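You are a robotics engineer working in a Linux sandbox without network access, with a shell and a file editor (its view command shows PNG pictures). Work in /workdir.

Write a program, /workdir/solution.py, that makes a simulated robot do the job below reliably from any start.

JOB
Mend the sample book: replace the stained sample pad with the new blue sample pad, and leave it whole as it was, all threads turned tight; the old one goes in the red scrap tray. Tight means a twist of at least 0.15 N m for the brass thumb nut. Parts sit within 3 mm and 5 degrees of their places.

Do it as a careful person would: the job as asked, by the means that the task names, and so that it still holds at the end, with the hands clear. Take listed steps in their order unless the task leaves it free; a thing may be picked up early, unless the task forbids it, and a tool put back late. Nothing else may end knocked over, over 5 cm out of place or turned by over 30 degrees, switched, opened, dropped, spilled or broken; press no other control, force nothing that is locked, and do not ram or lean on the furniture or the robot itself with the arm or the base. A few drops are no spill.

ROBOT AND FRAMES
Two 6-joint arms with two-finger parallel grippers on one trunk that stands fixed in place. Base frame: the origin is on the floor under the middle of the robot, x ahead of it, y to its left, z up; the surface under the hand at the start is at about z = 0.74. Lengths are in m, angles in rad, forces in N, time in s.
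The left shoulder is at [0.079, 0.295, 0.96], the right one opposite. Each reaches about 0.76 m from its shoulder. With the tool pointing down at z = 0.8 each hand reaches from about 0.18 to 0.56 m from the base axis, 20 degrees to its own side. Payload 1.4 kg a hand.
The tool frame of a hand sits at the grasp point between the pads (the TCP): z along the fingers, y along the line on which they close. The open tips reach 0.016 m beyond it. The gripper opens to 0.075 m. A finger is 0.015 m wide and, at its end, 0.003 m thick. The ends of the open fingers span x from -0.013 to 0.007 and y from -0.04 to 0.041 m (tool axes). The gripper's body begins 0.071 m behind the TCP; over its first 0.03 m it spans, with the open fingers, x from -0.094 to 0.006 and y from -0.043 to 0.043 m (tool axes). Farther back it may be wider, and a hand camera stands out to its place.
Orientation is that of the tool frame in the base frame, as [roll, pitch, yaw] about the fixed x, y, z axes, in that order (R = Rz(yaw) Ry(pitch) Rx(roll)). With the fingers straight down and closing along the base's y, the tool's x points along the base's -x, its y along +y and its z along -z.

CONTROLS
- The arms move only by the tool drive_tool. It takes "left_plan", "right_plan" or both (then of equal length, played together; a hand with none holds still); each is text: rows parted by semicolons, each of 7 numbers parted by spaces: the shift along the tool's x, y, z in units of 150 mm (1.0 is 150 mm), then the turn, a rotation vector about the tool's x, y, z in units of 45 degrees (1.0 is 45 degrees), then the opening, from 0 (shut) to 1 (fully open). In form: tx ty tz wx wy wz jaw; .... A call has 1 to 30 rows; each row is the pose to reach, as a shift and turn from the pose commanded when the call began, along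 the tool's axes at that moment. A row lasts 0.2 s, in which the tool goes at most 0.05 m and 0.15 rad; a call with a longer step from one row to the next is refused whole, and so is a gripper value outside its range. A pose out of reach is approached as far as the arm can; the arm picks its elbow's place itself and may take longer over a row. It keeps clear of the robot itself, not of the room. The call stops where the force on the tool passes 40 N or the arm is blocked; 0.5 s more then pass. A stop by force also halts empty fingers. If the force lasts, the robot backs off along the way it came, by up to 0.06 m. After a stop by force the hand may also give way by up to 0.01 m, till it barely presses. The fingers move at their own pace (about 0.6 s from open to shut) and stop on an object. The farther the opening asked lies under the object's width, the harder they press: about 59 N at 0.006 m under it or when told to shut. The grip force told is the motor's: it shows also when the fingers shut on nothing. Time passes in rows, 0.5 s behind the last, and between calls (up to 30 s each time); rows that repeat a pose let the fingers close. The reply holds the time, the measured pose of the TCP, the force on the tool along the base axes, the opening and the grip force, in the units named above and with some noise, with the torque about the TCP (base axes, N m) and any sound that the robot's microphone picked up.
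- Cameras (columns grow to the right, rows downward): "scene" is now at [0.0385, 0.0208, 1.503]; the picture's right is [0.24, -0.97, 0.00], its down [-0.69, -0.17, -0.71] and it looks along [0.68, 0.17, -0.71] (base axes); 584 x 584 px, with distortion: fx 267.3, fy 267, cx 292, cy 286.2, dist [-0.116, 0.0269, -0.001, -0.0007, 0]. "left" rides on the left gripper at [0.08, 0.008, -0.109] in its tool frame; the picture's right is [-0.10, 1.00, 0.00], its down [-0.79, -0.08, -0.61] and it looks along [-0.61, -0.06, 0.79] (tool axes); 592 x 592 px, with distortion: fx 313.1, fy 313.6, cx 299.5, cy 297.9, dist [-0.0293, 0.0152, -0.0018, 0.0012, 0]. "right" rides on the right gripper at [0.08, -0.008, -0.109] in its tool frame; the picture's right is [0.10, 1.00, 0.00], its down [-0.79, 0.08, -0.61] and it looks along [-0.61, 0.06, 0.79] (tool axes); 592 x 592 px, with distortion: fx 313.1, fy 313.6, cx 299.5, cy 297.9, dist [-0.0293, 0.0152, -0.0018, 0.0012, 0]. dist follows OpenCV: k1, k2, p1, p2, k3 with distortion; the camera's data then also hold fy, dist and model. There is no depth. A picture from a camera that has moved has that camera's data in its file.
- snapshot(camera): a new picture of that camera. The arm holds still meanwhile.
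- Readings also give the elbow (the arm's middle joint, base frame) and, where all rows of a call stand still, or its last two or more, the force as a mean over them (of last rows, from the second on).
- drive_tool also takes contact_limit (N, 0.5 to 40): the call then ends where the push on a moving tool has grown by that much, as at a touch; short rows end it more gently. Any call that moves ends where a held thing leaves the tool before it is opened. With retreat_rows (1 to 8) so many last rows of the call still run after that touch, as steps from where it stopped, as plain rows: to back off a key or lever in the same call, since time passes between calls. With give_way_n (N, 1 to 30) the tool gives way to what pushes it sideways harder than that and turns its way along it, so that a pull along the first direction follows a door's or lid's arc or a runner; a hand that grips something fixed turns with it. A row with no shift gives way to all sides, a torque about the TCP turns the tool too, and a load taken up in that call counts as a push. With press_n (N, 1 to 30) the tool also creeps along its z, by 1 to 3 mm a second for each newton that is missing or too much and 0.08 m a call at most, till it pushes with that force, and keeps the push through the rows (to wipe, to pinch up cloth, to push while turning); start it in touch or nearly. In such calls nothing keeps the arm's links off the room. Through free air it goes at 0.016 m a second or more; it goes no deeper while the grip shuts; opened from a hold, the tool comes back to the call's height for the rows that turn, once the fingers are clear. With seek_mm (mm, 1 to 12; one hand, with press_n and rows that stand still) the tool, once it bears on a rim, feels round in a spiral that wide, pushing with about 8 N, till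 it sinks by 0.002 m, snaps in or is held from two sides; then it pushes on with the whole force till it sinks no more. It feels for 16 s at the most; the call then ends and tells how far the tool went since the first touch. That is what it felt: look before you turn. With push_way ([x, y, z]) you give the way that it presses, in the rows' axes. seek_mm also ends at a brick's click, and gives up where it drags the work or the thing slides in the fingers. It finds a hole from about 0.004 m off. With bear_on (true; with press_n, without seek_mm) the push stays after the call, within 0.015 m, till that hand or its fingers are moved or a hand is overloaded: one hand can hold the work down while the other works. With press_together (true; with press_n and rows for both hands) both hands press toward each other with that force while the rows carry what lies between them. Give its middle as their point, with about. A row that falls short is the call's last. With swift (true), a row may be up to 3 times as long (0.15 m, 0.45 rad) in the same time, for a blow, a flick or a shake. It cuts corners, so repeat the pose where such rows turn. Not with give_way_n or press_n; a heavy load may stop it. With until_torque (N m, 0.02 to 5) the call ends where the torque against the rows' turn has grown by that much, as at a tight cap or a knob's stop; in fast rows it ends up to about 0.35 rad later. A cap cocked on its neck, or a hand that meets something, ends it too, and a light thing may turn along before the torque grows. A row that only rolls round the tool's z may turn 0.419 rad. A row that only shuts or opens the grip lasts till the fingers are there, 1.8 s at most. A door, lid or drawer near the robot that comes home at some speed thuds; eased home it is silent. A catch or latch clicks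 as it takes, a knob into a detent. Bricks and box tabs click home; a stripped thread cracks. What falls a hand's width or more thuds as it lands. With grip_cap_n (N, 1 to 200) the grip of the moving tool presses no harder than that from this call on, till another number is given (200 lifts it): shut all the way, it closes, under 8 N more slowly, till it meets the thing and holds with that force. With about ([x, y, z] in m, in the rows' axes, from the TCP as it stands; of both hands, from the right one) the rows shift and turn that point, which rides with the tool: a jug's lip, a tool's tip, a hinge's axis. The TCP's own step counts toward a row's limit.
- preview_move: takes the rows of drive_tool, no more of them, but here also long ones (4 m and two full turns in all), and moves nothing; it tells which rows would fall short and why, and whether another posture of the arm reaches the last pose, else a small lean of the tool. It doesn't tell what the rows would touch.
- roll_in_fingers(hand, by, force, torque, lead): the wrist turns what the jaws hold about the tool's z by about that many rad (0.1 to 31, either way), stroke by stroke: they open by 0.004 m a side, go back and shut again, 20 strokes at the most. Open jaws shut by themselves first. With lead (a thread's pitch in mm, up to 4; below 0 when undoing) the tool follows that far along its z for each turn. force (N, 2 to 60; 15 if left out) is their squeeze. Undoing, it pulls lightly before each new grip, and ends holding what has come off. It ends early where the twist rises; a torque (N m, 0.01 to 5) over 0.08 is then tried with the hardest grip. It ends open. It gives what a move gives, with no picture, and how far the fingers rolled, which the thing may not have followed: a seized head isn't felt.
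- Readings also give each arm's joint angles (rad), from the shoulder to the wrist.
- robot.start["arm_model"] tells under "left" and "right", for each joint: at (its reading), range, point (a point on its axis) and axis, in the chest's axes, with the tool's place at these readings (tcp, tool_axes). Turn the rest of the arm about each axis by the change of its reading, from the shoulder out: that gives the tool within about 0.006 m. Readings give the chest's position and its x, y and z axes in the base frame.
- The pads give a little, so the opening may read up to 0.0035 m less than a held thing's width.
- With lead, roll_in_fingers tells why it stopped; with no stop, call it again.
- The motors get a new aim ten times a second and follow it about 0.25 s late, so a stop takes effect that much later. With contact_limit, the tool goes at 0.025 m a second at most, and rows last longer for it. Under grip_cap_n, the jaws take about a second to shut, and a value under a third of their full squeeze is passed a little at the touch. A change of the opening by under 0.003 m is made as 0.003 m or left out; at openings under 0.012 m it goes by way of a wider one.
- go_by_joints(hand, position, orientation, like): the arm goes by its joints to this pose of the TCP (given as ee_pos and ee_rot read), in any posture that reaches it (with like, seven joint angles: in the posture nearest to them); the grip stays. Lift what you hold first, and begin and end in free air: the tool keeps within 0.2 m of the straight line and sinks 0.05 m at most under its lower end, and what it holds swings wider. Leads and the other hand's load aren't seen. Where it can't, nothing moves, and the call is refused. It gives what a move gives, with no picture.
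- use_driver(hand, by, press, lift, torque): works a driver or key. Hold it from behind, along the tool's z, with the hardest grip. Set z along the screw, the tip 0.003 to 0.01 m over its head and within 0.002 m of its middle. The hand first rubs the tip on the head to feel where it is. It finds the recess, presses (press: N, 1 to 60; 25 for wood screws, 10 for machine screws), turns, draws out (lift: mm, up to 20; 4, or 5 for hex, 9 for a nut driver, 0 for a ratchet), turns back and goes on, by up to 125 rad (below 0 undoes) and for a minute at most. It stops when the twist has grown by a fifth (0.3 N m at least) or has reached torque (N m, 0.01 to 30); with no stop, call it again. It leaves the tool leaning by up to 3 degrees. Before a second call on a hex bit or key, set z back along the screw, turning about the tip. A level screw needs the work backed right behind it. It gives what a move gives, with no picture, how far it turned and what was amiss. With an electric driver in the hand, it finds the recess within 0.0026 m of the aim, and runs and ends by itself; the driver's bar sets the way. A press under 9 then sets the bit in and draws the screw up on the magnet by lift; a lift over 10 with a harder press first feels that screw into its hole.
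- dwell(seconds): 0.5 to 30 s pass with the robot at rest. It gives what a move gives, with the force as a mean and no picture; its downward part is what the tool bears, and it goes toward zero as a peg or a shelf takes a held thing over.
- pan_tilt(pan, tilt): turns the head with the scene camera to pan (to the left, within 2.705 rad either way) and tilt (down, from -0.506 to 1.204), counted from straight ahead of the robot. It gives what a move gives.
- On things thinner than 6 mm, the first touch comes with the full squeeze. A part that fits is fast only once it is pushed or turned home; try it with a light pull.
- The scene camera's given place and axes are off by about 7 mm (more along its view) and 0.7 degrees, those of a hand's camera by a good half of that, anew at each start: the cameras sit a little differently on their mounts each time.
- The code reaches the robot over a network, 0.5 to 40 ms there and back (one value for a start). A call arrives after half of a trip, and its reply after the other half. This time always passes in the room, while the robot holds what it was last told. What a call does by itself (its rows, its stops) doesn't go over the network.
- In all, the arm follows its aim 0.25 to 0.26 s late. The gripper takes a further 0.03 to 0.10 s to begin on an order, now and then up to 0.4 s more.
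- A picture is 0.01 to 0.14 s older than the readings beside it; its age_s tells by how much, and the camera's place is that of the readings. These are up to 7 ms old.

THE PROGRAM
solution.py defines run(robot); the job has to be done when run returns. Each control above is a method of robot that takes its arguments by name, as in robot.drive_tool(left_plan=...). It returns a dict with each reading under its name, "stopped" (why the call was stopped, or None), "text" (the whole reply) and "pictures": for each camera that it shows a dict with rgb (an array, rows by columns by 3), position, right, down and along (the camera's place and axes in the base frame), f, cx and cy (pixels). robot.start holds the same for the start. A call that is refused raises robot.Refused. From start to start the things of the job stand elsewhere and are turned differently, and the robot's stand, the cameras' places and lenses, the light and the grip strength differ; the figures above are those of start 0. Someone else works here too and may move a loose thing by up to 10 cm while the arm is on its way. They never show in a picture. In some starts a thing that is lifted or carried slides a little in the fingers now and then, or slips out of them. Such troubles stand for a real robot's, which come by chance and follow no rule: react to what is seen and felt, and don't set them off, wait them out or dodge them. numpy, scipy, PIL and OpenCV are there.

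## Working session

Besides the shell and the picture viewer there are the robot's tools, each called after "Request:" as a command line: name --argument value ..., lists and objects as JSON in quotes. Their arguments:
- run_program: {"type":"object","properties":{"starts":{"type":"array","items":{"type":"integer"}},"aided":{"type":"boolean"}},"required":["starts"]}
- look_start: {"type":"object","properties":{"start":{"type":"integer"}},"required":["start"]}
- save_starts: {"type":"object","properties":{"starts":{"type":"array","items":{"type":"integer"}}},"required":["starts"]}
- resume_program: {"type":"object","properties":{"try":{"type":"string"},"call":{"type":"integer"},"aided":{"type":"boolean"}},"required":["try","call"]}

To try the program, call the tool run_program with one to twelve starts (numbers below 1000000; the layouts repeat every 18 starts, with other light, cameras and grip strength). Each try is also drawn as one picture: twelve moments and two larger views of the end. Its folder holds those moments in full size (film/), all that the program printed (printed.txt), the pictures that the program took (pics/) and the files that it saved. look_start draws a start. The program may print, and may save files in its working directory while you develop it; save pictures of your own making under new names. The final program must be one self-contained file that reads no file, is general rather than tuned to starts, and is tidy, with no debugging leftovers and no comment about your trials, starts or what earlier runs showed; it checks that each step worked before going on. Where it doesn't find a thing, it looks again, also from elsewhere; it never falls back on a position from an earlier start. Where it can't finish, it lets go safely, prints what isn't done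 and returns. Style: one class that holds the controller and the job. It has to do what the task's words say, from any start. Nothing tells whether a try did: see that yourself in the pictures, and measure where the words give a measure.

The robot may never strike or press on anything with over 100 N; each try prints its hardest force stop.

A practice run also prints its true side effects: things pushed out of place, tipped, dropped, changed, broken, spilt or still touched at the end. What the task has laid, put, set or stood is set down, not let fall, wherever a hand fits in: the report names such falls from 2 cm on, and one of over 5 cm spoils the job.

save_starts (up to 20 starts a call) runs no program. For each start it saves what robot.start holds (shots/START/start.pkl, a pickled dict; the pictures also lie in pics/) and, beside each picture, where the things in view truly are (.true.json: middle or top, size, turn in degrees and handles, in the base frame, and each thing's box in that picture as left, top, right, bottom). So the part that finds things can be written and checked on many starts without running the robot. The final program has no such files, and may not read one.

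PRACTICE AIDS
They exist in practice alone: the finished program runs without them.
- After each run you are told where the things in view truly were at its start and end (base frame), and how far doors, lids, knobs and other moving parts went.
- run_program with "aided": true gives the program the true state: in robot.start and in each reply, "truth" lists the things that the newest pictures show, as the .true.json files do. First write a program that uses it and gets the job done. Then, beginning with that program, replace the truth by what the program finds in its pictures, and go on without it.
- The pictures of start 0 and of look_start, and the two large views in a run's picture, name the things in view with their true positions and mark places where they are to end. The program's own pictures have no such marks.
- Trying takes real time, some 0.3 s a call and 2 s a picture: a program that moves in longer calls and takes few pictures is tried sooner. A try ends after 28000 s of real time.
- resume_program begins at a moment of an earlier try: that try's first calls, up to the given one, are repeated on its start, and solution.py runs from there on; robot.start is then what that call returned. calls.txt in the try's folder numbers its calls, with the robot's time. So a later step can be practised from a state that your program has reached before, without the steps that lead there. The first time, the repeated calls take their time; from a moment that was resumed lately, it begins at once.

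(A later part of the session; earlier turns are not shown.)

```bash
cd /workdir && cat dev/p2_vis.py dev/p2b_find.py
```

```text
# ---------------------------------------------------------------- cameras

def view_of(picture):
    axes = np.array([picture["right"], picture["down"], picture["along"]]).T
    return Record(pose=frame(picture["position"], Rotation.from_matrix(axes).as_rotvec()),
                  rgb=np.asarray(picture["rgb"], np.float32), hidden=None,
                  focus=np.array([picture["f"], picture.get("fy", picture["f"])]),
                  centre=np.array([picture["cx"], picture["cy"]]),
                  dist=np.array(picture.get("dist", np.zeros(5)), float))


def project(view, points, pose=np.eye(4)):
    """The pixels of points that are given in the frame pose."""
    seen = apply(inv(view.pose) @ pose, points)
    x, y = np.moveaxis(seen[..., :2] / np.maximum(seen[..., 2:], 1e-3), -1, 0)
    k1, k2, p1, p2, k3 = view.dist
    r = np.minimum(x * x + y * y, 4)
    gain = 1 + r * (k1 + r * (k2 + r * k3))
    return np.stack([x * gain + 2 * p1 * x * y + p2 * (r + 2 * x * x),
                     y * gain + 2 * p2 * x * y + p1 * (r + 2 * y * y)], -1) * view.focus + view.centre


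def sample(image, pixels):
    grid = pixels.reshape(-1, pixels.shape[-2], 2).astype(np.float32)
    values = cv2.remap(image, grid, None, cv2.INTER_LINEAR, borderMode=cv2.BORDER_REPLICATE)
    return values.reshape(pixels.shape[:-1] + image.shape[2:])


def in_sight(view, pixels):
    rows, columns = view.rgb.shape[:2]
    inside = (pixels > 3).all(-1) & (pixels < [columns - 4, rows - 4]).all(-1)
    return inside if view.hidden is None else inside & (sample(view.hidden, pixels) == 0)


def box_corners(low, high):
    return np.array([[x, y, z] for x in (low[0], high[0]) for y in (low[1], high[1]) for z in (low[2], high[2])])


def hull_mask(view, pose, solids):
    """The pixels that convex solids hide, with a small margin."""
    mask = np.zeros(view.rgb.shape[:2], np.uint8)
    for corners in solids:
        cv2.fillConvexPoly(mask, cv2.convexHull(project(view, corners, pose).astype(np.int32)), 255)
    return cv2.dilate(mask, np.ones((7, 7), np.uint8))


def gripper_solids(opening):
    finger = np.vstack([FINGER, [[0.005, 0.023, -0.056], [0.005, 0, -0.056], [-0.09, 0, -0.056]]])
    half = opening / 2
    return [(finger + [0, half, 0]) * [1, side, 1] for side in (1, -1)] + [
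        box_corners((-0.09, -half - 0.025, -0.15), (0.007, half + 0.025, -0.054))]


# ---------------------------------------------------------------- edge models

def line(a, b, outward, kind, step=0.012):
    a, b = np.array(a, float), np.array(b, float)
    count = max(1, int(norm(b - a) / step + 0.3)) * PIECE
    points = a + np.arange(1, count + 1)[:, None] / (count + 1) * (b - a)
    return [(piece, np.tile(np.array(outward, float), (PIECE, 1)), kind) for piece in points.reshape(-1, PIECE, 3)]


def rectangle(half_x, y0, y1, z, kind):
    pieces = []
    for side, y in ((-1, y0), (1, y1)):
        pieces += line((-half_x, y, z), (half_x, y, z), (0, side, 0), kind)
        pieces += line((side * half_x, y0, z), (side * half_x, y1, z), (side, 0, 0), kind, 0.008)
    return pieces


def arc(centre, radius, kind, count, middle=0.0, span=2 * np.pi):
    angles = middle + span * ((np.arange(count * PIECE) + 0.5) / (count * PIECE) - 0.5)
    outward = np.stack([np.cos(angles), np.sin(angles), 0 * angles], -1).reshape(count, PIECE, 3)
    return [(centre + radius * piece, piece, kind) for piece in outward]


def facing_edges(eye, size, z):
    """The level edges at height z on those sides of a slab that face the eye."""
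    (x, y, _), pieces = size, []
    for side in (1, -1):
        if side * eye[0] > x + 0.02:
            pieces += line((side * x, -y, z), (side * x, y, z), (side, 0, 0), PLAIN, 0.01)
        if side * eye[1] > y + 0.02:
            pieces += line((-x, side * y, z), (x, side * y, z), (0, side, 0), PLAIN, 0.015)
    return pieces


def corner_edges(eye, size, z0, z1):
    """The upright edges of a slab that belong to its outline."""
    x, y, _ = size
    return [piece for a in (1, -1) for b in (1, -1) if (a * eye[0] > x) != (b * eye[1] > y)
            for piece in line((a * x, b * y, z0), (a * x, b * y, z1), (a, b, 0), PLAIN)]


def nut_edges(eye, foot):
    """A nut's bright chamfer, its far and near rims and its flanks."""
    toward = np.arctan2(eye[1] - foot[1], eye[0] - foot[0])
    low, high = foot + [0, 0, 0.0032], foot + [0, 0, 0.0122]
    pieces = (arc(high, NUT_RADIUS, LIGHT, 6, toward, 2.2) + arc(low, NUT_RADIUS, YELLOW, 5, toward, 3.0)
              + arc(high + [0, 0, 0.0007], NUT_RADIUS, YELLOW, 7, toward + np.pi, 3.0))
    for side in (1, -1):
        out = side * np.array([-np.sin(toward), np.cos(toward), 0])
        pieces += line(low + NUT_RADIUS * out, high + NUT_RADIUS * out, out, YELLOW)
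    return pieces


def cover_edges(z):
    return (rectangle(COVER[0], -COVER[1], COVER[1], z, PLAIN)
            + rectangle(0.0503, -0.0233, -0.001, z + 0.0004, LIGHT))


def model_of(pieces, knobs=()):
    points, outward, kinds = (np.array(column) for column in zip(*pieces))
    return Record(points=points, outward=outward, kinds=kinds, knobs=knobs)


def finger_model(opening):
    pieces = []
    for side in (1, -1):
        corners = (FINGER + [0, opening / 2, 0]) * [1, side, 1]
        for i, count in enumerate((4, 4, 2, 1, 4, 5)):
            outward = (0, -side, 0) if i < 3 else (1, 0, 1) if i == 3 else (0, side, 0)
            edge = line(corners[i], corners[i + 1], outward, DARK, norm(corners[i + 1] - corners[i]) / count)
            pieces += edge * (2 if i == 3 else 1)
    return lambda eye: model_of(pieces)


def book_model(top, nuts=(), tight=False):
    """The book stacked up to the height top, with nuts on the posts that are named."""
    def model(eye):
        pieces = cover_edges(top) if top > NUT_SEAT - 0.001 else rectangle(PAD[0], -PAD[1], PAD[1], top, PLAIN)
        pieces += facing_edges(eye, COVER, 0.0012) + facing_edges(eye, PAD, 0.0207)
        pieces += corner_edges(eye, PAD, COVER[2], min(top, COVER_SEAT))
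        feet = [POSTS[post] + [0, 0, top] for post in nuts]
        for foot in feet:
            pieces += nut_edges(eye, foot)[11:18:2] if tight else []
        return model_of(pieces, feet)
    return model


def hole_edges(z):
    return [piece for post in POSTS for piece in arc(post + [0, 0, z], 0.0033, DARK, 5)]


def outline(eye, size, hue, rounding=0.0):
    """The level edges that part a box from what lies round it in the picture."""
    (x, y, z), pieces = size, []
    for side in (1, -1):
        end, flank = (0 if side * eye[0] > x else z), (0 if side * eye[1] > y else z)
        pieces += line((side * x, rounding - y, end), (side * x, y - rounding, end), (side, 0, 0), hue, 0.008)
        pieces += line((rounding - x, side * y, flank), (x - rounding, side * y, flank), (0, side, 0), hue)
    return pieces


def pad_model(hue):
    """A pad: its outline, which shows by its hue, the edge of its binding strip and its holes."""
    x, _, z = PAD
    marks = hole_edges(z) + line((-x, STRIPE, z), (x, STRIPE, z), (0, 1, 0), PLAIN, 0.018)
    return lambda eye: model_of(marks + outline(eye, PAD, hue))


def tray_model(eye):
    return model_of(outline(eye, TRAY, RUDDY, 0.02))


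def cover_model(eye):
    return model_of(cover_edges(COVER[2]) + hole_edges(COVER[2]))


def nut_model(eye):
    return model_of(nut_edges(eye, np.zeros(3)))


# ---------------------------------------------------------------- edge fitting

def behind_nut(points, eye, foot):
    rays = points - eye
    rays = np.where(np.abs(rays) < 1e-9, 1e-9, rays)
    a = (foot - [NUT_RADIUS, NUT_RADIUS, 0] - eye) / rays
    b = (foot + [NUT_RADIUS, NUT_RADIUS, NUT_HEIGHT] - eye) / rays
    enter, leave = np.minimum(a, b).max(-1), np.maximum(a, b).min(-1)
    return (enter < leave) & (enter < 1) & (leave > 0)


def edge_profiles(view, pose, shape, reach):
    """How strongly the colour steps, up to reach pixels beside each visible piece of edge."""
    eye = (inv(pose) @ view.pose)[:3, 3]
    model = shape(eye)
    pixels = project(view, model.points, pose)
    visible = in_sight(view, pixels)
    for foot in model.knobs:
        visible &= ~behind_nut(model.points, eye, foot) | (model.kinds == YELLOW)[:, None]
    keep = visible.all(1)
    if keep.sum() < 4:
        return None
    points, outward, kinds, pixels = model.points[keep], model.outward[keep], model.kinds[keep], pixels[keep]
    normals = np.gradient(pixels, axis=1)[..., ::-1] * [-1, 1]
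    normals /= norm(normals, axis=-1, keepdims=True) + 1e-9
    away = project(view, points + 1e-4 * outward, pose) - pixels
    normals *= np.where((away * normals).sum(-1, keepdims=True) < 0, -1, 1)
    fine = 2 if reach < 10 else 1
    offsets = np.arange(-reach - 1, reach + 1.01, 1 / fine)
    colours = sample(view.rgb, pixels[:, :, None] + normals[:, :, None] * offsets[:, None]).mean(1)
    level = cv2.blur(colours, (4 * fine + 1, 1))[:, fine:-fine] if reach > 4 else colours.mean(1, keepdims=True)
    red, green, blue = np.moveaxis((colours[:, :-2 * fine] - colours[:, 2 * fine:]) / (level + 20), -1, 0)
    light, yellow = (red + green + blue) / 3, (red + green) / 2 - blue
    step = np.sqrt(light ** 2 + 4 * (red - green) ** 2 + 2 * yellow ** 2)
    slopes = [((project(view, points, pose @ frame(e[:3], e[3:])) - pixels) * normals).sum(-1).mean(1) / 1e-5
              for e in np.eye(6) * 1e-5]
    strength = np.choose(kinds[:, None], [step, light, -light, 1.3 * yellow, -1.3 * yellow, red - green]).clip(0)
    peaks = np.zeros_like(strength)
    middle = strength[:, 1:-1]
    peaks[:, 1:-1] = middle * ((middle >= strength[:, :-2]) & (middle > strength[:, 2:]))
    return Record(offsets=offsets[fine:-fine], strength=strength, peaks=peaks, kinds=kinds,
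                  slopes=np.stack(slopes, -1), pixels=pixels)


def best_shift(edges, moved, stiffness, scatter, blurs, count):
    """From many random poses, let the edges pull the model; return the shift that fits best."""
    label = (edges.kinds == LIGHT)[:, None]
    merit = edges.peaks ** 2 / (edges.peaks ** 2 + np.where(label, 0.3, 0.12) ** 2) * np.where(label, 2, 1)
    shifts = np.random.default_rng(0).standard_normal((count, 6)) @ np.linalg.cholesky(scatter).T
    shifts[0] = 0
    offsets, rows = edges.offsets, np.arange(len(merit))
    for blur in blurs:
        near = merit[:, None, :] * np.exp(-0.5 * ((offsets[:, None] - offsets) / blur) ** 2)
        pull, aim = near.max(-1), offsets[near.argmax(-1)]
        for last in (False, False, False, True):
            index = np.rint((shifts @ edges.slopes.T - offsets[0]) / (offsets[1] - offsets[0])).astype(int)
            inside = index.clip(0, len(offsets) - 1)
            weights = pull[rows, inside] * (index == inside)
            if not last:
                pulls = weights[..., None] * edges.slopes / blur ** 2
                total = (pulls * aim[rows, inside][..., None]).sum(1) - stiffness @ moved
                shifts = np.linalg.solve(pulls.transpose(0, 2, 1) @ edges.slopes + stiffness, total[..., None])[..., 0]
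    strain = np.einsum("ni,ij,nj->n", shifts + moved, stiffness, shifts + moved)
    return shifts[(weights.sum(1) - 0.3 * strain).argmax()]


def fit_edges(view, guess, shape, doubt):
    """The pose near guess at which shape matches the picture; doubt is guess's covariance.

    share is the part of the visible edges that match, count their number, and
    firmness the information that they give about the pose.
    """
    pose, stiffness = guess, inv(doubt)
    nothing = Record(pose=guess, share=0.0, count=0.0, firmness=np.zeros((6, 6)))
    edges = edge_profiles(view, pose, shape, 3)
    if edges is None:
        return nothing
    reach = int(np.clip(2.5 * np.sqrt(((edges.slopes @ doubt) * edges.slopes).sum(1).max()), 12, 60))
    narrow = inv(stiffness + np.diag(np.repeat([0.002, 0.03], 3) ** -2.0))
    for span, scatter, blurs, count in ((reach, doubt, (6, 3, 1.5), 400), (12, narrow, (3, 1.5, 1), 100),
                                        (6, narrow / 4, (1.5, 0.8), 40)):
        edges = edge_profiles(view, pose, shape, span)
        if edges is None:
            return nothing
        shift = best_shift(edges, twist(inv(guess) @ pose), stiffness, scatter, blurs, count)
        pose = pose @ frame(shift[:3], shift[3:])
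    for _ in range(4):
        edges = edge_profiles(view, pose, shape, 3)
        if edges is None:
            return nothing
        near = edges.peaks * np.exp(-0.5 * (edges.offsets / 1.5) ** 2)
        index = near.argmax(1).clip(1, len(edges.offsets) - 2)
        a, b, c = (edges.strength[np.arange(len(index)), index + k] for k in (-1, 0, 1))
        misses = edges.offsets[index] + 0.5 * (0.5 * (a - c) / np.minimum(a - 2 * b + c, -1e-9)).clip(-1, 1)
        merit = (near.max(1) > 0) * b ** 2 / (b ** 2 + 0.1 ** 2)
        shift, moved = np.zeros(6), twist(inv(guess) @ pose)
        for _ in range(4):
            weights = merit / (1 + ((misses - edges.slopes @ shift) / 0.7) ** 2) ** 2
            pulls = edges.slopes.T * weights / 0.4 ** 2
            shift = np.linalg.solve(pulls @ edges.slopes + stiffness, pulls @ misses - stiffness @ moved)
        pose = pose @ frame(shift[:3], shift[3:])
    return Record(pose=pose, share=weights.mean(), count=weights.sum(), firmness=pulls @ edges.slopes)


def doubt_of(across, height, tilt, yaw, about=(0, 0, 0)):
    """The covariance of a pose that may be shifted, and turned about a point of its own."""
    lever = np.eye(6)
    lever[:3, 3:] = np.cross(np.eye(3), about)
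    return lever @ np.diag(np.array([across, across, height, tilt, tilt, yaw]) ** 2) @ lever.T


# ---------------------------------------------------------------- finding things by their colours

def grid_over(area):
    x, y = np.meshgrid(*(np.arange(low, high, CELL) for low, high in area), indexing="ij")
    return np.stack([x, y, np.full_like(x, TABLE)], -1)


def top_view(view, grid):
    """The picture laid on a level grid: its colours, counted from the table's, and where they were seen."""
    pixels = project(view, grid)
    seen = in_sight(view, pixels) & (apply(inv(view.pose), grid)[..., 2] > 0.05)
    blurred = cv2.GaussianBlur(view.rgb, (0, 0), 0.3 * CELL * view.focus[0] / (view.pose[2, 3] - TABLE + 0.05))
    logs = np.log(sample(blurred, pixels) + 6)
    colours = logs @ np.array([[0.8, 0.58, 0], [-1.38, 0.22, 1], [0.58, -0.8, 0]], np.float32)
    table = np.array([-0.16, 0, 0])
    for width in (0.1, 0.07, 0.05, 0.04):
        near = colours[seen & (np.abs(colours[..., 0] - table[0]) < width)]
        table = np.median(near, 0) if len(near) else table
    return colours - table, seen


def likeness(colours, colour):
    """From 0 to 1, how well colours lie within the ranges of colour."""
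    low, high = np.array(colour).T
    beyond = np.maximum(low - colours, colours - high).clip(0) / (0.03, 0.06, 0.12)
    return np.exp(-0.5 * (beyond ** 2).sum(-1)).astype(np.float32)


def mean_under(mask, values, seen):
    """For each cell, the mean of values under the mask; what isn't seen counts a little against it."""
    total, count = (cv2.filter2D(image.astype(np.float32), -1, mask, borderType=cv2.BORDER_CONSTANT)
                    for image in (values * seen, seen))
    return total / (0.7 * count + 0.3 * mask.sum())


def spot(view, thing, grid, allowed=1):
    """The poses on a level grid at which a thing's patches of colour match the picture, the best first."""
    levels = [top_view(view, grid + (0, 0, patch.z)) for patch in thing.patches]
    likes = [likeness(colours, patch.colour) for (colours, _), patch in zip(levels, thing.patches)]
    length, width, _ = thing.size
    steps = int((np.hypot(length, width) + 0.02) / CELL)
    x, y = np.mgrid[-steps:steps + 1, -steps:steps + 1] * CELL
    yaws, scores = np.arange(0, 2 * np.pi, np.pi / 22.5) if length > width else np.zeros(1), []
    for yaw in yaws:
        along, across = np.abs(x * np.cos(yaw) + y * np.sin(yaw)), y * np.cos(yaw) - x * np.sin(yaw)
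        depth = np.minimum(length - along, width - np.abs(across)) / CELL
        score = 1 - 0.7 * mean_under((depth + 3.5).clip(0, 1) - (depth + 0.5).clip(0, 1), np.max(likes, 0), levels[0][1])
        for patch, like, level in zip(thing.patches, likes, levels):
            depth = np.min([patch.half - along, across - patch.y0, patch.y1 - across], 0) / CELL
            score = score * mean_under((depth + 0.5).clip(0, 1), like, level[1])
        scores.append(score * allowed)
    best, turned, matches = np.max(scores, 0), np.argmax(scores, 0), []
    while len(matches) < 3 and best.max() > 0.25:
        cell = np.unravel_index(best.argmax(), best.shape)
        matches.append(Record(score=best[cell], pose=upright(grid[cell], yaws[turned[cell]])))
        best[norm(grid - grid[cell], axis=-1) < length + width] = 0
    return matches


def right_way_round(view, pose, top):
    """Of a slab's two poses, the one that has its patterned side toward -y."""
    x, y = np.meshgrid(np.arange(-0.034, 0.034, 0.0007), np.arange(0.013, 0.0255, 0.0007))
    roughness = []
    for side in (-1, 1):
        pixels = project(view, np.stack([x, side * y, np.full_like(x, top)], -1), pose)
        light = np.log(sample(view.rgb, pixels).mean(-1) + 6)
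        grain = np.abs(cv2.blur(light, (2, 2)) - cv2.blur(light, (8, 8)))[in_sight(view, pixels)]
        roughness.append(np.median(grain) if grain.size else np.nan)
    return pose @ upright((0, 0, 0), np.pi) if roughness[1] > roughness[0] else pose


# ---------------------------------------------------------------- things

def thing_of(name, size, shape, patches, **more):
    """floors are the heights at which it may lie, hold that of the fingertips on it, seat its own in the book."""
    usual = dict(pose=None, floors=(0.0,), hold=0.003, seat=PAD_SEAT, least_share=0.4)
    return Record(name=name, size=size, shape=shape, patches=patches, **{**usual, **more})


def coat(size, colour, *heights):
    return [Patch(size[0], -size[1], size[1], z, colour) for z in heights]


def corners_of(thing):
    x, y, z = thing.size
    return box_corners((-x, -y, 0), (x, y, z))


def points_in(solids):
    """Points that fill convex solids."""
    shares = np.linspace(0, 1, 13)[:, None]
    return np.vstack([a + shares * (b - a) for corners in solids for a, b in combinations(corners, 2)])


def gap_to(thing, points):
    """How far points lie outside a thing's box, or from the walls of the tray."""
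    x, y, z = thing.size
    beyond = np.abs(apply(inv(thing.pose), points) - (0, 0, z / 2)) - (x, y, z / 2)
    if thing.size == TRAY:
        return np.maximum(beyond.max(-1), -beyond[..., :2].max(-1) - TRAY_WALL)
    return beyond.max(-1)


def grips_on(thing):
    """Poses of the hand on a thing: upright on its middle first, then leaning and toward an end."""
    length, width, _ = thing.size
    offsets, headings = ((0, 0.02, 0.04, 0.057), (0, np.pi)) if length > width else ((0,), (0, -0.8, 0.8, -1.6, 1.6))
    for pitch, offset in sorted(product((0, 0.2, 0.38, 0.55), offsets), key=lambda pair: pair[0] + 11 * pair[1]):
        height = thing.hold + TIP * np.cos(pitch) + 0.007 * np.sin(pitch)
        for heading in headings:
            yield upright((0, 0, 0), heading) @ hand_pose((-offset, 0, height), 0, pitch) @ frame(OFF_TIP)
```

```bash
cd /workdir && cat dev/p3_ctl.py
```

```text
class Setback(Exception):
    """A step didn't go as it should."""


class Mender:
    """The controller of the arms, and the job."""

    def __init__(self, robot):
        self.robot = robot
        self.state = robot.start
        self.right, self.left = arm_geometry(robot.start, "right"), arm_geometry(robot.start, "left")
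        for arm in (self.right, self.left):
            self.arm = arm                                      # the arm at work
            arm.errors, arm.shift = np.zeros(6), np.zeros(3)    # true minus read joint angles, and place
            arm.sent = self.reading()                           # the pose commanded, as the robot counts it
            arm.aim = self.reading()                            # the true pose that is meant by it
            arm.jaw, arm.push = OPEN, 0.0
            arm.mount = inv(arm.sent) @ view_of(robot.start["pictures"][arm.side]).pose
            arm.calibrated = False
        nut = (NUT_RADIUS, NUT_RADIUS, NUT_HEIGHT)
        self.nuts = [thing_of("thumb nut", nut, nut_model, coat(nut, BRASS, 0.009), hold=0.004, least_share=0.22)
                     for _ in POSTS]
        self.cover = thing_of("cover", COVER, cover_model, hold=0.002, seat=COVER_SEAT, patches=[
            Patch(0.075, 0.002, 0.029, 0.008, WOOD), Patch(0.05, -0.023, -0.001, 0.008, LABEL)])
        self.green = thing_of("green pad", PAD, None, coat(PAD, GREEN, 0.012), seat=PAD_SEAT - PAD[2])
        self.old = thing_of("stained pad", PAD, pad_model(YELLOW), coat(PAD, OCHRE, 0.008))
        self.new = thing_of("blue pad", PAD, pad_model(BLUE), coat(PAD, NAVY, 0.008), floors=(BOARD[2], 0.0))
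        self.tray = thing_of("scrap tray", TRAY, tray_model, coat(TRAY, RED, 0.004, 0.026))
        self.board = thing_of("board", BOARD, None, coat(BOARD, OCHRE, 0.009))
        self.book = thing_of("book", (*COVER[:2], POST_TOP + 0.008), None, None)
        self.things = [self.book, self.tray, self.board, self.new, self.old, self.cover, *self.nuts]
        self.note_book([self.green, self.old, self.cover], {0, 1})
        self.held, self.load = None, None       # the thing that is carried, and its pose in the hand
        self.free = None                        # the cells of AREA that show bare table
        self.home, self.bench = None, None      # where the book lay, and where it is worked on
        self.screwed = [0.0, 0.0]               # how far each nut has been turned on again
        self.tight = set()
        self.scrapped = False

    def note_book(self, stack, posts):
        """Record which parts are in the book now, and which posts have their nuts."""
        self.stack, self.posts = stack, set(posts)
        part = stack[-1]
        top = part.seat + part.size[2]
        self.book.shape = book_model(top, sorted(posts))
        self.book.patches = [patch._replace(z=patch.z + part.seat) for patch in part.patches]
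        self.book.hold = top - 0.018
        for fitted in stack + [self.nuts[post] for post in posts]:
            fitted.pose = None

    # ------------------------------------------------------------ the hand's pose

    def read(self, name):
        return self.state[f"{self.arm.side}_{name}"]

    def reading(self):
        return frame(self.read("ee_pos"), Rotation.from_euler("xyz", self.read("ee_rot")).as_rotvec())

    def corrected(self, reading, errors, shift):
        joints = joints_for(self.arm, reading)[0]
        return shifted(tool_for(self.arm, joints + errors) @ inv(tool_for(self.arm, joints)) @ reading, shift)

    def hand(self):
        """The true pose of the hand, as far as it is known."""
        return self.corrected(self.reading(), self.arm.errors, self.arm.shift)

    def bearing(self, pose):
        return np.arctan2(pose[1, 3] - self.arm.base[1], pose[0, 3] - self.arm.base[0])

    def ahead(self, bearing, distance, height=0.0):
        return np.r_[self.arm.base[:2] + distance * np.array([np.cos(bearing), np.sin(bearing)]), TABLE + height]

    def nearer(self, pose, by):
        bearing = self.bearing(pose)
        return shifted(pose, (-by * np.cos(bearing), -by * np.sin(bearing), 0))

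    def reachable(self, pose, margin=0.06):
        joints, spare = joints_for(self.arm, shifted(pose, -self.arm.shift))
        joints = joints - self.arm.errors
        low, high = self.arm.limits.T
        return spare > margin / 10 and (joints > low + margin).all() and (joints < high - margin).all()

    def others(self, thing):
        return [other for other in self.things if other.pose is not None and other is not thing]

    def room_for(self, poses, but=None):
        """The least distance from the hand and its load, at these poses, to the things on the table."""
        solids = gripper_solids(OPEN) + [box_corners(*CAMERA_BOX)]
        points = points_in(solids + ([apply(self.load, corners_of(self.held))] if self.held else gripper_solids(0)))
        points = np.vstack([apply(pose, points) for pose in poses])
        points = points[points[:, 2] < TABLE + 0.1]
        return min([gap_to(other, points).min(initial=1) for other in self.others(but) if other is not self.board] + [1])

    def possible(self, pose, thing):
        """Whether the hand can come down on a thing, or with it, to pose."""
        return self.reachable(pose) and self.reachable(raised(pose, 0.02)) and self.room_for([pose], thing) > 0.004

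    # ------------------------------------------------------------ moving

    def command_for(self, pose):
        """What to ask of the robot, within its joints' limits, for the hand to be at pose and push as it should."""
        arm = self.arm
        joints = joints_for(arm, shifted(pose, -arm.shift))[0]
        if arm.push:
            levers = [(tool_for(arm, joints + step) - tool_for(arm, joints))[2, 3] / 1e-4 for step in np.eye(6) * 1e-4]
            joints = joints - arm.push * np.array(levers) / STIFFNESS
        low, high = arm.limits.T
        return tool_for(arm, np.clip(joints - arm.errors, low + (0.03, 0.03, 0.15, 0.03, 0.03, 0.03), high - 0.03))

    def drive(self, path, **options):
        """Send the hand along a path of true poses."""
        arm, poses = self.arm, [self.arm.sent]
        for pose in path:
            start, goal = poses[-1], self.command_for(pose)
            change = twist(inv(start) @ goal)
            poses += [goal] if norm(change[:3]) < 0.045 and norm(change[3:]) < 0.145 else self.path(start, goal)
        for first in range(1, len(poses), 22):
            part, units = poses[first:first + 22], np.repeat([0.15, np.pi / 4], 3)
            rows = [np.r_[twist(inv(arm.sent) @ pose) / units, arm.jaw / OPEN] for pose in part]
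            plan = "; ".join(" ".join(f"{value:.6f}" for value in row) for row in rows)
            self.state = self.robot.drive_tool(**{arm.side + "_plan": plan}, **options)
            arm.sent = part[-1]
            lag = twist(inv(arm.sent) @ self.reading())
            if self.state["stopped"] or norm(lag[:3]) + 0.1 * norm(lag[3:]) > 0.045 + 0.003 * arm.push:
                arm.sent, arm.aim, arm.push = self.reading(), self.hand(), 0.0
                raise Setback(f"the {arm.side} arm stopped short: {self.state['stopped'] or 'it was held back'}")
        arm.aim = path[-1]
        if self.held and self.read("opening") < self.held.size[1]:
            raise Setback(f"the {self.held.name} slipped out of the fingers")

    def path(self, start, goal, step=0.025, turn=0.13):
        """A straight line, on which the wrist turns the way that its joints allow."""
        a, b = joints_for(self.arm, start)[0], joints_for(self.arm, goal)[0]
        change = b - a
        swing = abs(change[5] - change[0]) + abs(change[1:4].sum()) + abs(change[4])
        swing += abs(change[0]) * max(norm(start[:2, 2]), norm(goal[:2, 2]))
        count = int(np.ceil(max(norm((goal - start)[:3, 3]) / step, swing / turn, 1)))
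        poses = []
        for share in np.arange(1, count) / count:
            pose = tool_for(self.arm, a + share * change)
            pose[:3, 3] = start[:3, 3] + share * (goal - start)[:3, 3]
            poses.append(pose)
        return poses + [goal]

    def move(self, *goals, step=0.025):
        starts = (self.arm.aim,) + goals
        self.drive([pose for a, b in zip(starts, goals) for pose in self.path(a, b, step)])

    def travel(self, goal):
        """Go up, over and down to goal, no higher than what is in the way demands."""
        for height in TABLE + np.arange(0.05, 0.16, 0.008):
            a, b = (at_height(pose, max(pose[2, 3], height)) for pose in (self.arm.aim, goal))
            if self.room_for([a] + self.path(a, b)) > 0.014:
                break
        self.move(a, a, b, b, goal, step=0.02)

    def settle(self, goal, within=(0.0007, 0.0007, 0.001), tries=6):
        """Aim off until the hand, which friction holds back, has come to goal."""
        for _ in range(tries):
            miss = (goal - self.hand())[:3, 3]
            if (np.abs(miss) < within).all():
                break
            lead = (self.arm.aim - goal)[:3, 3] + miss * (0.7, 0.7, 0.9)
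            self.move(shifted(goal, lead.clip((-0.016, -0.016, -0.008), 0.016)))

    def go(self, goal):
        self.move(goal, step=0.008)
        self.settle(goal)

    def set_jaws(self, opening, force=200):
        self.arm.jaw = opening
        self.drive([self.arm.aim], grip_cap_n=force)

    def bear_down(self, force):
        for self.arm.push in np.linspace(self.arm.push, force, 4)[1:]:
            self.drive([self.arm.aim])

    def park(self):
        bearing = 0.1 * np.sign(self.arm.base[1])
        self.travel(hand_pose(self.ahead(bearing, 0.24, 0.2), bearing))

    def use(self, arm):
        if arm is not self.arm:
            self.park()
            self.arm = arm

    # ------------------------------------------------------------ looking

    def hand_view(self):
        side = self.arm.side
        view = view_of(self.robot.snapshot(camera=side)["pictures"][side])
        view.hand = self.hand()
        view.pose = view.hand @ self.arm.mount
        view.hidden = hull_mask(view, view.hand, gripper_solids(self.read("opening")))
        return view

    def view_past_load(self):
        """A picture that also tells how the held thing sits in the fingers now."""
        view, thing = self.hand_view(), self.held
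        doubt = doubt_of(0.002, 0.0003, 0.002, 0.001) if thing.size[2] == NUT_HEIGHT else np.diag(
            np.array([0.003, 0.001, 0.001, 0.003, 0.04, 0.01]) ** 2)
        fit = fit_edges(view, view.hand @ self.load, thing.shape, doubt)
        if fit.share < 0.7 * thing.least_share:
            raise Setback(f"the {thing.name} has shifted in the fingers")
        self.load = inv(view.hand) @ fit.pose
        view.hidden |= hull_mask(view, fit.pose, [corners_of(thing)])
        return view

    def doubt_about(self, thing):
        """How far off a thing that lies level may be seen; a nut is too small to show its height."""
        if not self.arm.calibrated:
            return doubt_of(0.006, 0.007, 0.045, 0.06, (0, 0, thing.hold))
        if thing.size[2] == NUT_HEIGHT:
            return doubt_of(0.004, 0.0003, 0.002, 0.001)
        if thing is self.book and self.cover not in self.stack:
            return doubt_of(0.004, 0.0005, 0.004, 0.04, (0, 0, thing.hold))
        return doubt_of(0.004, 0.002, 0.01, 0.04, (0, 0, thing.hold))

    def track(self, thing, view=None):
        """Refine the pose of a thing that should still lie where it was."""
        guess = levelled(thing.pose, TABLE) if thing is self.book else thing.pose
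        fit = fit_edges(view or self.hand_view(), guess, thing.shape, self.doubt_about(thing))
        if fit.share < 0.8 * thing.least_share:
            raise Setback(f"the {thing.name} isn't where it was")
        thing.pose = fit.pose

    def recognise(self, thing, view):
        """Find a thing anywhere near its last place in a close picture; False if it isn't there."""
        grid = grid_over(thing.pose[:2, 3, None] + (-0.2, 0.2))
        guesses = [match.pose for floor in thing.floors for match in spot(view, thing, grid + (0, 0, floor))[:2]]
        fits = [fit_edges(view, guess, thing.shape, self.doubt_about(thing)) for guess in guesses + [thing.pose]]
        if thing.size == PAD:
            guesses = [right_way_round(view, fit.pose, PAD[2]) for fit in fits if fit.share > 0.15]
            fits = [fit_edges(view, guess, thing.shape, doubt) for guess in guesses
                    for doubt in (self.doubt_about(thing), doubt_of(0.005, 0.005, 0.1, 0.05))]
        fits = [fit for fit in fits if fit.share > thing.least_share]
        if fits:
            thing.pose = max(fits, key=lambda fit: fit.share * fit.count).pose
        return bool(fits)

    def viewpoint(self, thing, side=0.0, pitch=None, distance=None):
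        """A pose from which the camera has a thing in full view, with the hand clear of everything."""
        top = raised(thing.pose, thing.patches[0].z)
        back = frame((0, 0, -(distance or 0.025 + 2 * thing.size[1])))
        for lean in np.arange(0, 0.61, 0.1) if pitch is None else [pitch]:
            pose = hand_pose(top[:3, 3], self.bearing(top) + side, lean) @ back
            if self.reachable(pose, 0.15):
                break
        for _ in range(60):
            if joints_for(self.arm, shifted(pose, -self.arm.shift))[1] < 0.015:
                pose = self.nearer(pose, 0.01)
            elif self.room_for([pose]) < 0.02:
                pose = raised(pose, 0.005)
            else:
                break
        return pose

    def inspect(self, thing):
        for _ in range(3):
            before = thing.pose
            self.travel(self.viewpoint(thing))
            if self.arm.jaw < OPEN:
                self.set_jaws(OPEN)
            if not self.recognise(thing, self.hand_view()):
                return False
            if apart(before, thing.pose) < 0.03:
                break
        return True

    def survey(self):
        """Look over the table from above, and map where it is bare."""
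        grid, views, outward = grid_over(AREA), [], np.sign(self.arm.base[1])
        free = np.zeros(grid.shape[:2], bool)
        for bearing, pitch in ((-0.8, 0.15), (-0.55, 0.45), (-0.25, 0.15), (0.05, 0.45), (0.25, 0.15)):
            self.travel(hand_pose(self.ahead(outward * bearing, 0.29, 0.3), outward * bearing, pitch))
            views.append(self.hand_view())
            colours, seen = top_view(views[-1], grid)
            free |= seen & (cv2.blur(likeness(colours, MAT), (3, 3)) > 0.5)
        self.free = cv2.morphologyEx(free.astype(np.uint8), cv2.MORPH_OPEN, np.ones((5, 5), np.uint8))
        return views

    def matches_in(self, views, thing):
        table = cv2.fillConvexPoly(self.free.copy(), cv2.convexHull(cv2.findNonZero(self.free)), 1)
        grid = grid_over(AREA) + (0, 0, thing.floors[0])
        return sorted((match for view in views for match in spot(view, thing, grid, table)), key=lambda m: -m.score)

    def find(self, thing):
        """Look closely at a thing; if it isn't there, search the table for it."""
        if thing.pose is not None and self.inspect(thing):
            return
        tried, last = [], thing.pose
        for match in self.matches_in(self.survey(), thing):
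            if len(tried) < 4 and all(apart(match.pose, pose) > 0.04 for pose in tried):
                tried.append(match.pose)
                thing.pose = match.pose
                if self.inspect(thing):
                    return
        thing.pose = last
        raise Setback(f"the {thing.name} can't be found")

    def calibrate_mount(self):
        """Find where the camera sits on the hand, from the outline of the open fingers."""
        view = self.hand_view()
        view.pose, view.hidden = self.arm.mount, None
        fit = fit_edges(view, np.eye(4), finger_model(self.read("opening")), doubt_of(0.004, 0.004, 0.006, 0.006))
        if fit.share > 0.6:
            self.arm.mount = inv(fit.pose) @ self.arm.mount

    def calibrate_joints(self, thing):
        """Look at a thing that lies on the table from several sides and solve for the joints' errors."""
        arm, sights, place = self.arm, [], levelled(thing.pose, TABLE)
        for side, pitch, distance in ((-1.4, 0, 0.06), (-0.7, 0.35, 0.09), (0, 0, 0.06), (0, 0.5, 0.06),
                                      (0.7, 0.35, 0.09), (1.4, 0, 0.06)):
            self.travel(self.viewpoint(thing, side, pitch, distance))
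            view = self.hand_view()
            doubt = doubt_of(0.008, 0.005, 0.04, 0.06, (inv(place) @ view.hand)[:3, 3])
            fit = fit_edges(view, thing.pose, thing.shape, doubt)
            if fit.share > 0.45 and fit.count > 22:
                held = inv(fit.pose) @ view.hand
                noise = 4 * inv(fit.firmness) + doubt_of(0.0008, 0.0005, 0.004, 0.003, held[:3, 3])
                sights.append((self.reading(), held, np.linalg.cholesky(inv(noise)).T))
        if len(sights) < 4:
            raise Setback(f"the {thing.name} wasn't seen well from all sides")

        def unpack(values):
            return values[:6], values[6:9], place @ upright((*values[9:11], 0), values[11])

        def misfit(values):
            errors, shift, pose = unpack(values)
            terms = [weight @ twist(inv(pose) @ self.corrected(read, errors, shift) @ inv(held))
                     for read, held, weight in sights]
            drift = (self.corrected(middle, errors, shift) - middle)[:3, 3]
            return np.concatenate(terms + [values / spread, drift / 0.003])

        middle = hand_pose(self.ahead(0, 0.35, 0.2), 0)
        spread = np.array([0.01, 0.015, 0.025, 0.05, 0.03, 0.08, 0.03, 0.03, 0.003, 0.03, 0.03, 0.1])
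        solution = least_squares(misfit, np.zeros(12), x_scale=spread, loss="soft_l1", f_scale=2)
        if solution.cost > 150:
            raise Setback(f"the views of the {thing.name} don't agree")
        arm.errors, arm.shift, thing.pose = unpack(solution.x)
        arm.aim, arm.calibrated = self.corrected(arm.sent, arm.errors, arm.shift), True
        print('calib', len(sights), np.degrees(arm.errors).round(2), solution.x[6:].round(4), solution.cost)  #DBG

    # ------------------------------------------------------------ handling

    def free_spots(self, thing, near, yaws):
        """Poses on the bare table that leave room round a thing, the nearest first."""
        grid, free = grid_over(AREA), self.free.copy()
        length, width, _ = thing.size
        if thing is self.book:
            free[gap_to(thing, grid) < 0.03] = 1
        for other in self.others(thing):
            free[gap_to(other, grid) < (0.035 if other is self.book else 0.005)] = 0
        room = cv2.distanceTransform(free, cv2.DIST_L2, 5) * CELL - width - 0.025
        places = grid[::3, ::3][room[::3, ::3] > 0]
        for place in places[np.argsort(norm(places - near, axis=1))]:
            for yaw in yaws:
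                pose = upright(place, yaw)
                ends = apply(pose, np.outer((-1, 1), (length - width / 2, 0, 0)))
                if sample(room, ((ends - grid[0, 0]) / CELL)[None, :, 1::-1]).min() > 0:
                    yield pose

    def rest_spots(self, thing):
        """Where a part can wait: the pads between the arms, the others on the outer side."""
        near = np.array([0.34, -0.02, TABLE]) if thing.size == PAD else self.ahead(0.2, 0.28)
        return list(islice(self.free_spots(thing, near, np.pi / 4 * np.array([-2, 2, -3, 1, -1, 3, 0, 4])), 400))

    def choose_grip(self, thing, goals):
        """The first grip that the hand can take and bring to one of goals, with that goal; or None."""
        for grip in grips_on(thing):
            if self.possible(thing.pose @ grip, thing):
                for goal in goals:
                    if self.possible(goal @ grip, thing):
                        return grip, goal
        return None

    def close_on(self, thing, grip, width, force=200):
        """Come down on a thing, correcting by sight, and shut the fingers on its width."""
        above = raised(thing.pose @ grip, 0.03)
        if apart(self.arm.aim, above) > 0.008 or abs(wrap(heading_of(self.arm.aim) - heading_of(above))) > 0.3:
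            self.travel(above)
        self.arm.jaw = min(OPEN, width + 0.021)
        for _ in range(3):
            self.track(thing)
            goal = thing.pose @ grip
            if norm((goal - self.hand())[:3, 3]) < 0.0018:
                break
            if (self.hand() - goal)[2, 3] > 0.012:
                self.move(at_height(goal, self.arm.aim[2, 3]))
            self.go(goal)
        if (self.hand() - goal)[2, 3] > 0.004:
            raise Setback(f"the fingers didn't get down beside the {thing.name}")
        self.set_jaws(0, force)
        if abs(self.read("opening") - width + 0.001) > 0.004:
            raise Setback(f"the fingers didn't close properly on the {thing.name}")

    def take_up(self, thing, pose):
        """Count a gripped thing as carried; the fingers have centred it between them."""
        load = inv(self.hand()) @ pose
        load[1, 3] = 0
        self.held, self.load, thing.pose = thing, load, None

    def pick(self, thing, grip):
        self.close_on(thing, grip, 2 * thing.size[1])
        self.take_up(thing, thing.pose)
        self.move(raised(self.arm.aim, 0.025), step=0.006)
        self.view_past_load()

    def let_go(self):
        """Take the strain off the arm and open the fingers."""
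        width = self.read("opening")
        if self.held:
            self.held.pose, self.held = self.hand() @ self.load, None
        self.move(shifted(self.arm.aim, (self.hand() - self.arm.aim)[:3, 3] - (0, 0, 0.001)), step=0.005)
        self.set_jaws(min(OPEN, width + 0.021))

    def set_down(self, goal, onto=None):
        """Lower the held thing to goal until it bears, and let go; goal moves with the thing onto."""
        thing = self.held
        self.travel(raised(goal @ inv(self.load), 0.04 if onto is self.tray else 0.02))
        if onto:
            relative = inv(onto.pose) @ goal
            self.track(onto, self.view_past_load())
            goal = levelled(onto.pose @ relative)
        pose = goal @ inv(self.load)
        self.settle(at_height(pose, self.hand()[2, 3]), (0.002, 0.002, 0.005))
        for depth in (0.002, 0.006, 0.01):
            self.move(at_height(shifted(pose, (self.arm.aim - pose)[:3, 3]), pose[2, 3] - depth), step=0.004)
            if (self.hand() - self.arm.aim)[2, 3] > 0.0045:
                break
        if (self.hand() - pose)[2, 3] > 0.012:
            raise Setback(f"the {thing.name} came down on something")
        self.let_go()
        thing.pose = levelled(thing.pose, goal[2, 3])
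        self.move(raised(self.arm.aim, 0.03), step=0.01)

    def put_aside(self):
        thing = self.held
        for goal in self.rest_spots(thing):
            if self.possible(goal @ inv(self.load), thing):
                return self.set_down(goal)
        raise Setback(f"there is no room for the {thing.name}")

    def rake(self, thing):
        """Reach over a thing with shut fingers and draw its nearer end toward the robot."""
        length, width, _ = thing.size
        end, side = np.sign(apply(inv(thing.pose), self.arm.base)[:2])
        for share, pitch, roll in product((0.5, 0.8), np.arange(0, 1.06, 0.07), (1, -1)):
            tip = thing.pose @ frame((end * share * length, -side * (width + 0.008 + 0.012 * pitch), 0.003))
            pose = hand_pose(tip[:3, 3], self.bearing(tip), pitch) @ frame((0, 0, -TIP), (0, 0, roll * np.pi / 2))
            if self.possible(pose, thing):
                break
        else:
            raise Setback(f"the {thing.name} lies out of reach")
        relative = inv(thing.pose) @ pose
        self.travel(raised(pose, thing.size[2] + 0.02))
        self.track(thing)
        pose = shifted(pose, (thing.pose @ relative - pose)[:3, 3])
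        self.set_jaws(0)
        self.go(pose)
        for by in (0.02, 0.04, 0.06):
            lead = (self.arm.aim - self.hand())[2, 3]
            self.move(raised(self.nearer(pose, by), np.clip(lead, -0.006, 0.01)), step=0.004)
        self.move(raised(self.nearer(self.hand(), -0.006), 0.04), step=0.008)

    def plan_carry(self, thing, goals):
        """Find a thing, rake it within reach if need be, and choose a grip and one of the poses that goals() gives."""
        for _ in range(6):
            self.find(thing)
            choice = self.choose_grip(thing, goals())
            if choice:
                return choice
            self.rake(thing)
        raise Setback(f"the {thing.name} can't be gripped where it lies")
```

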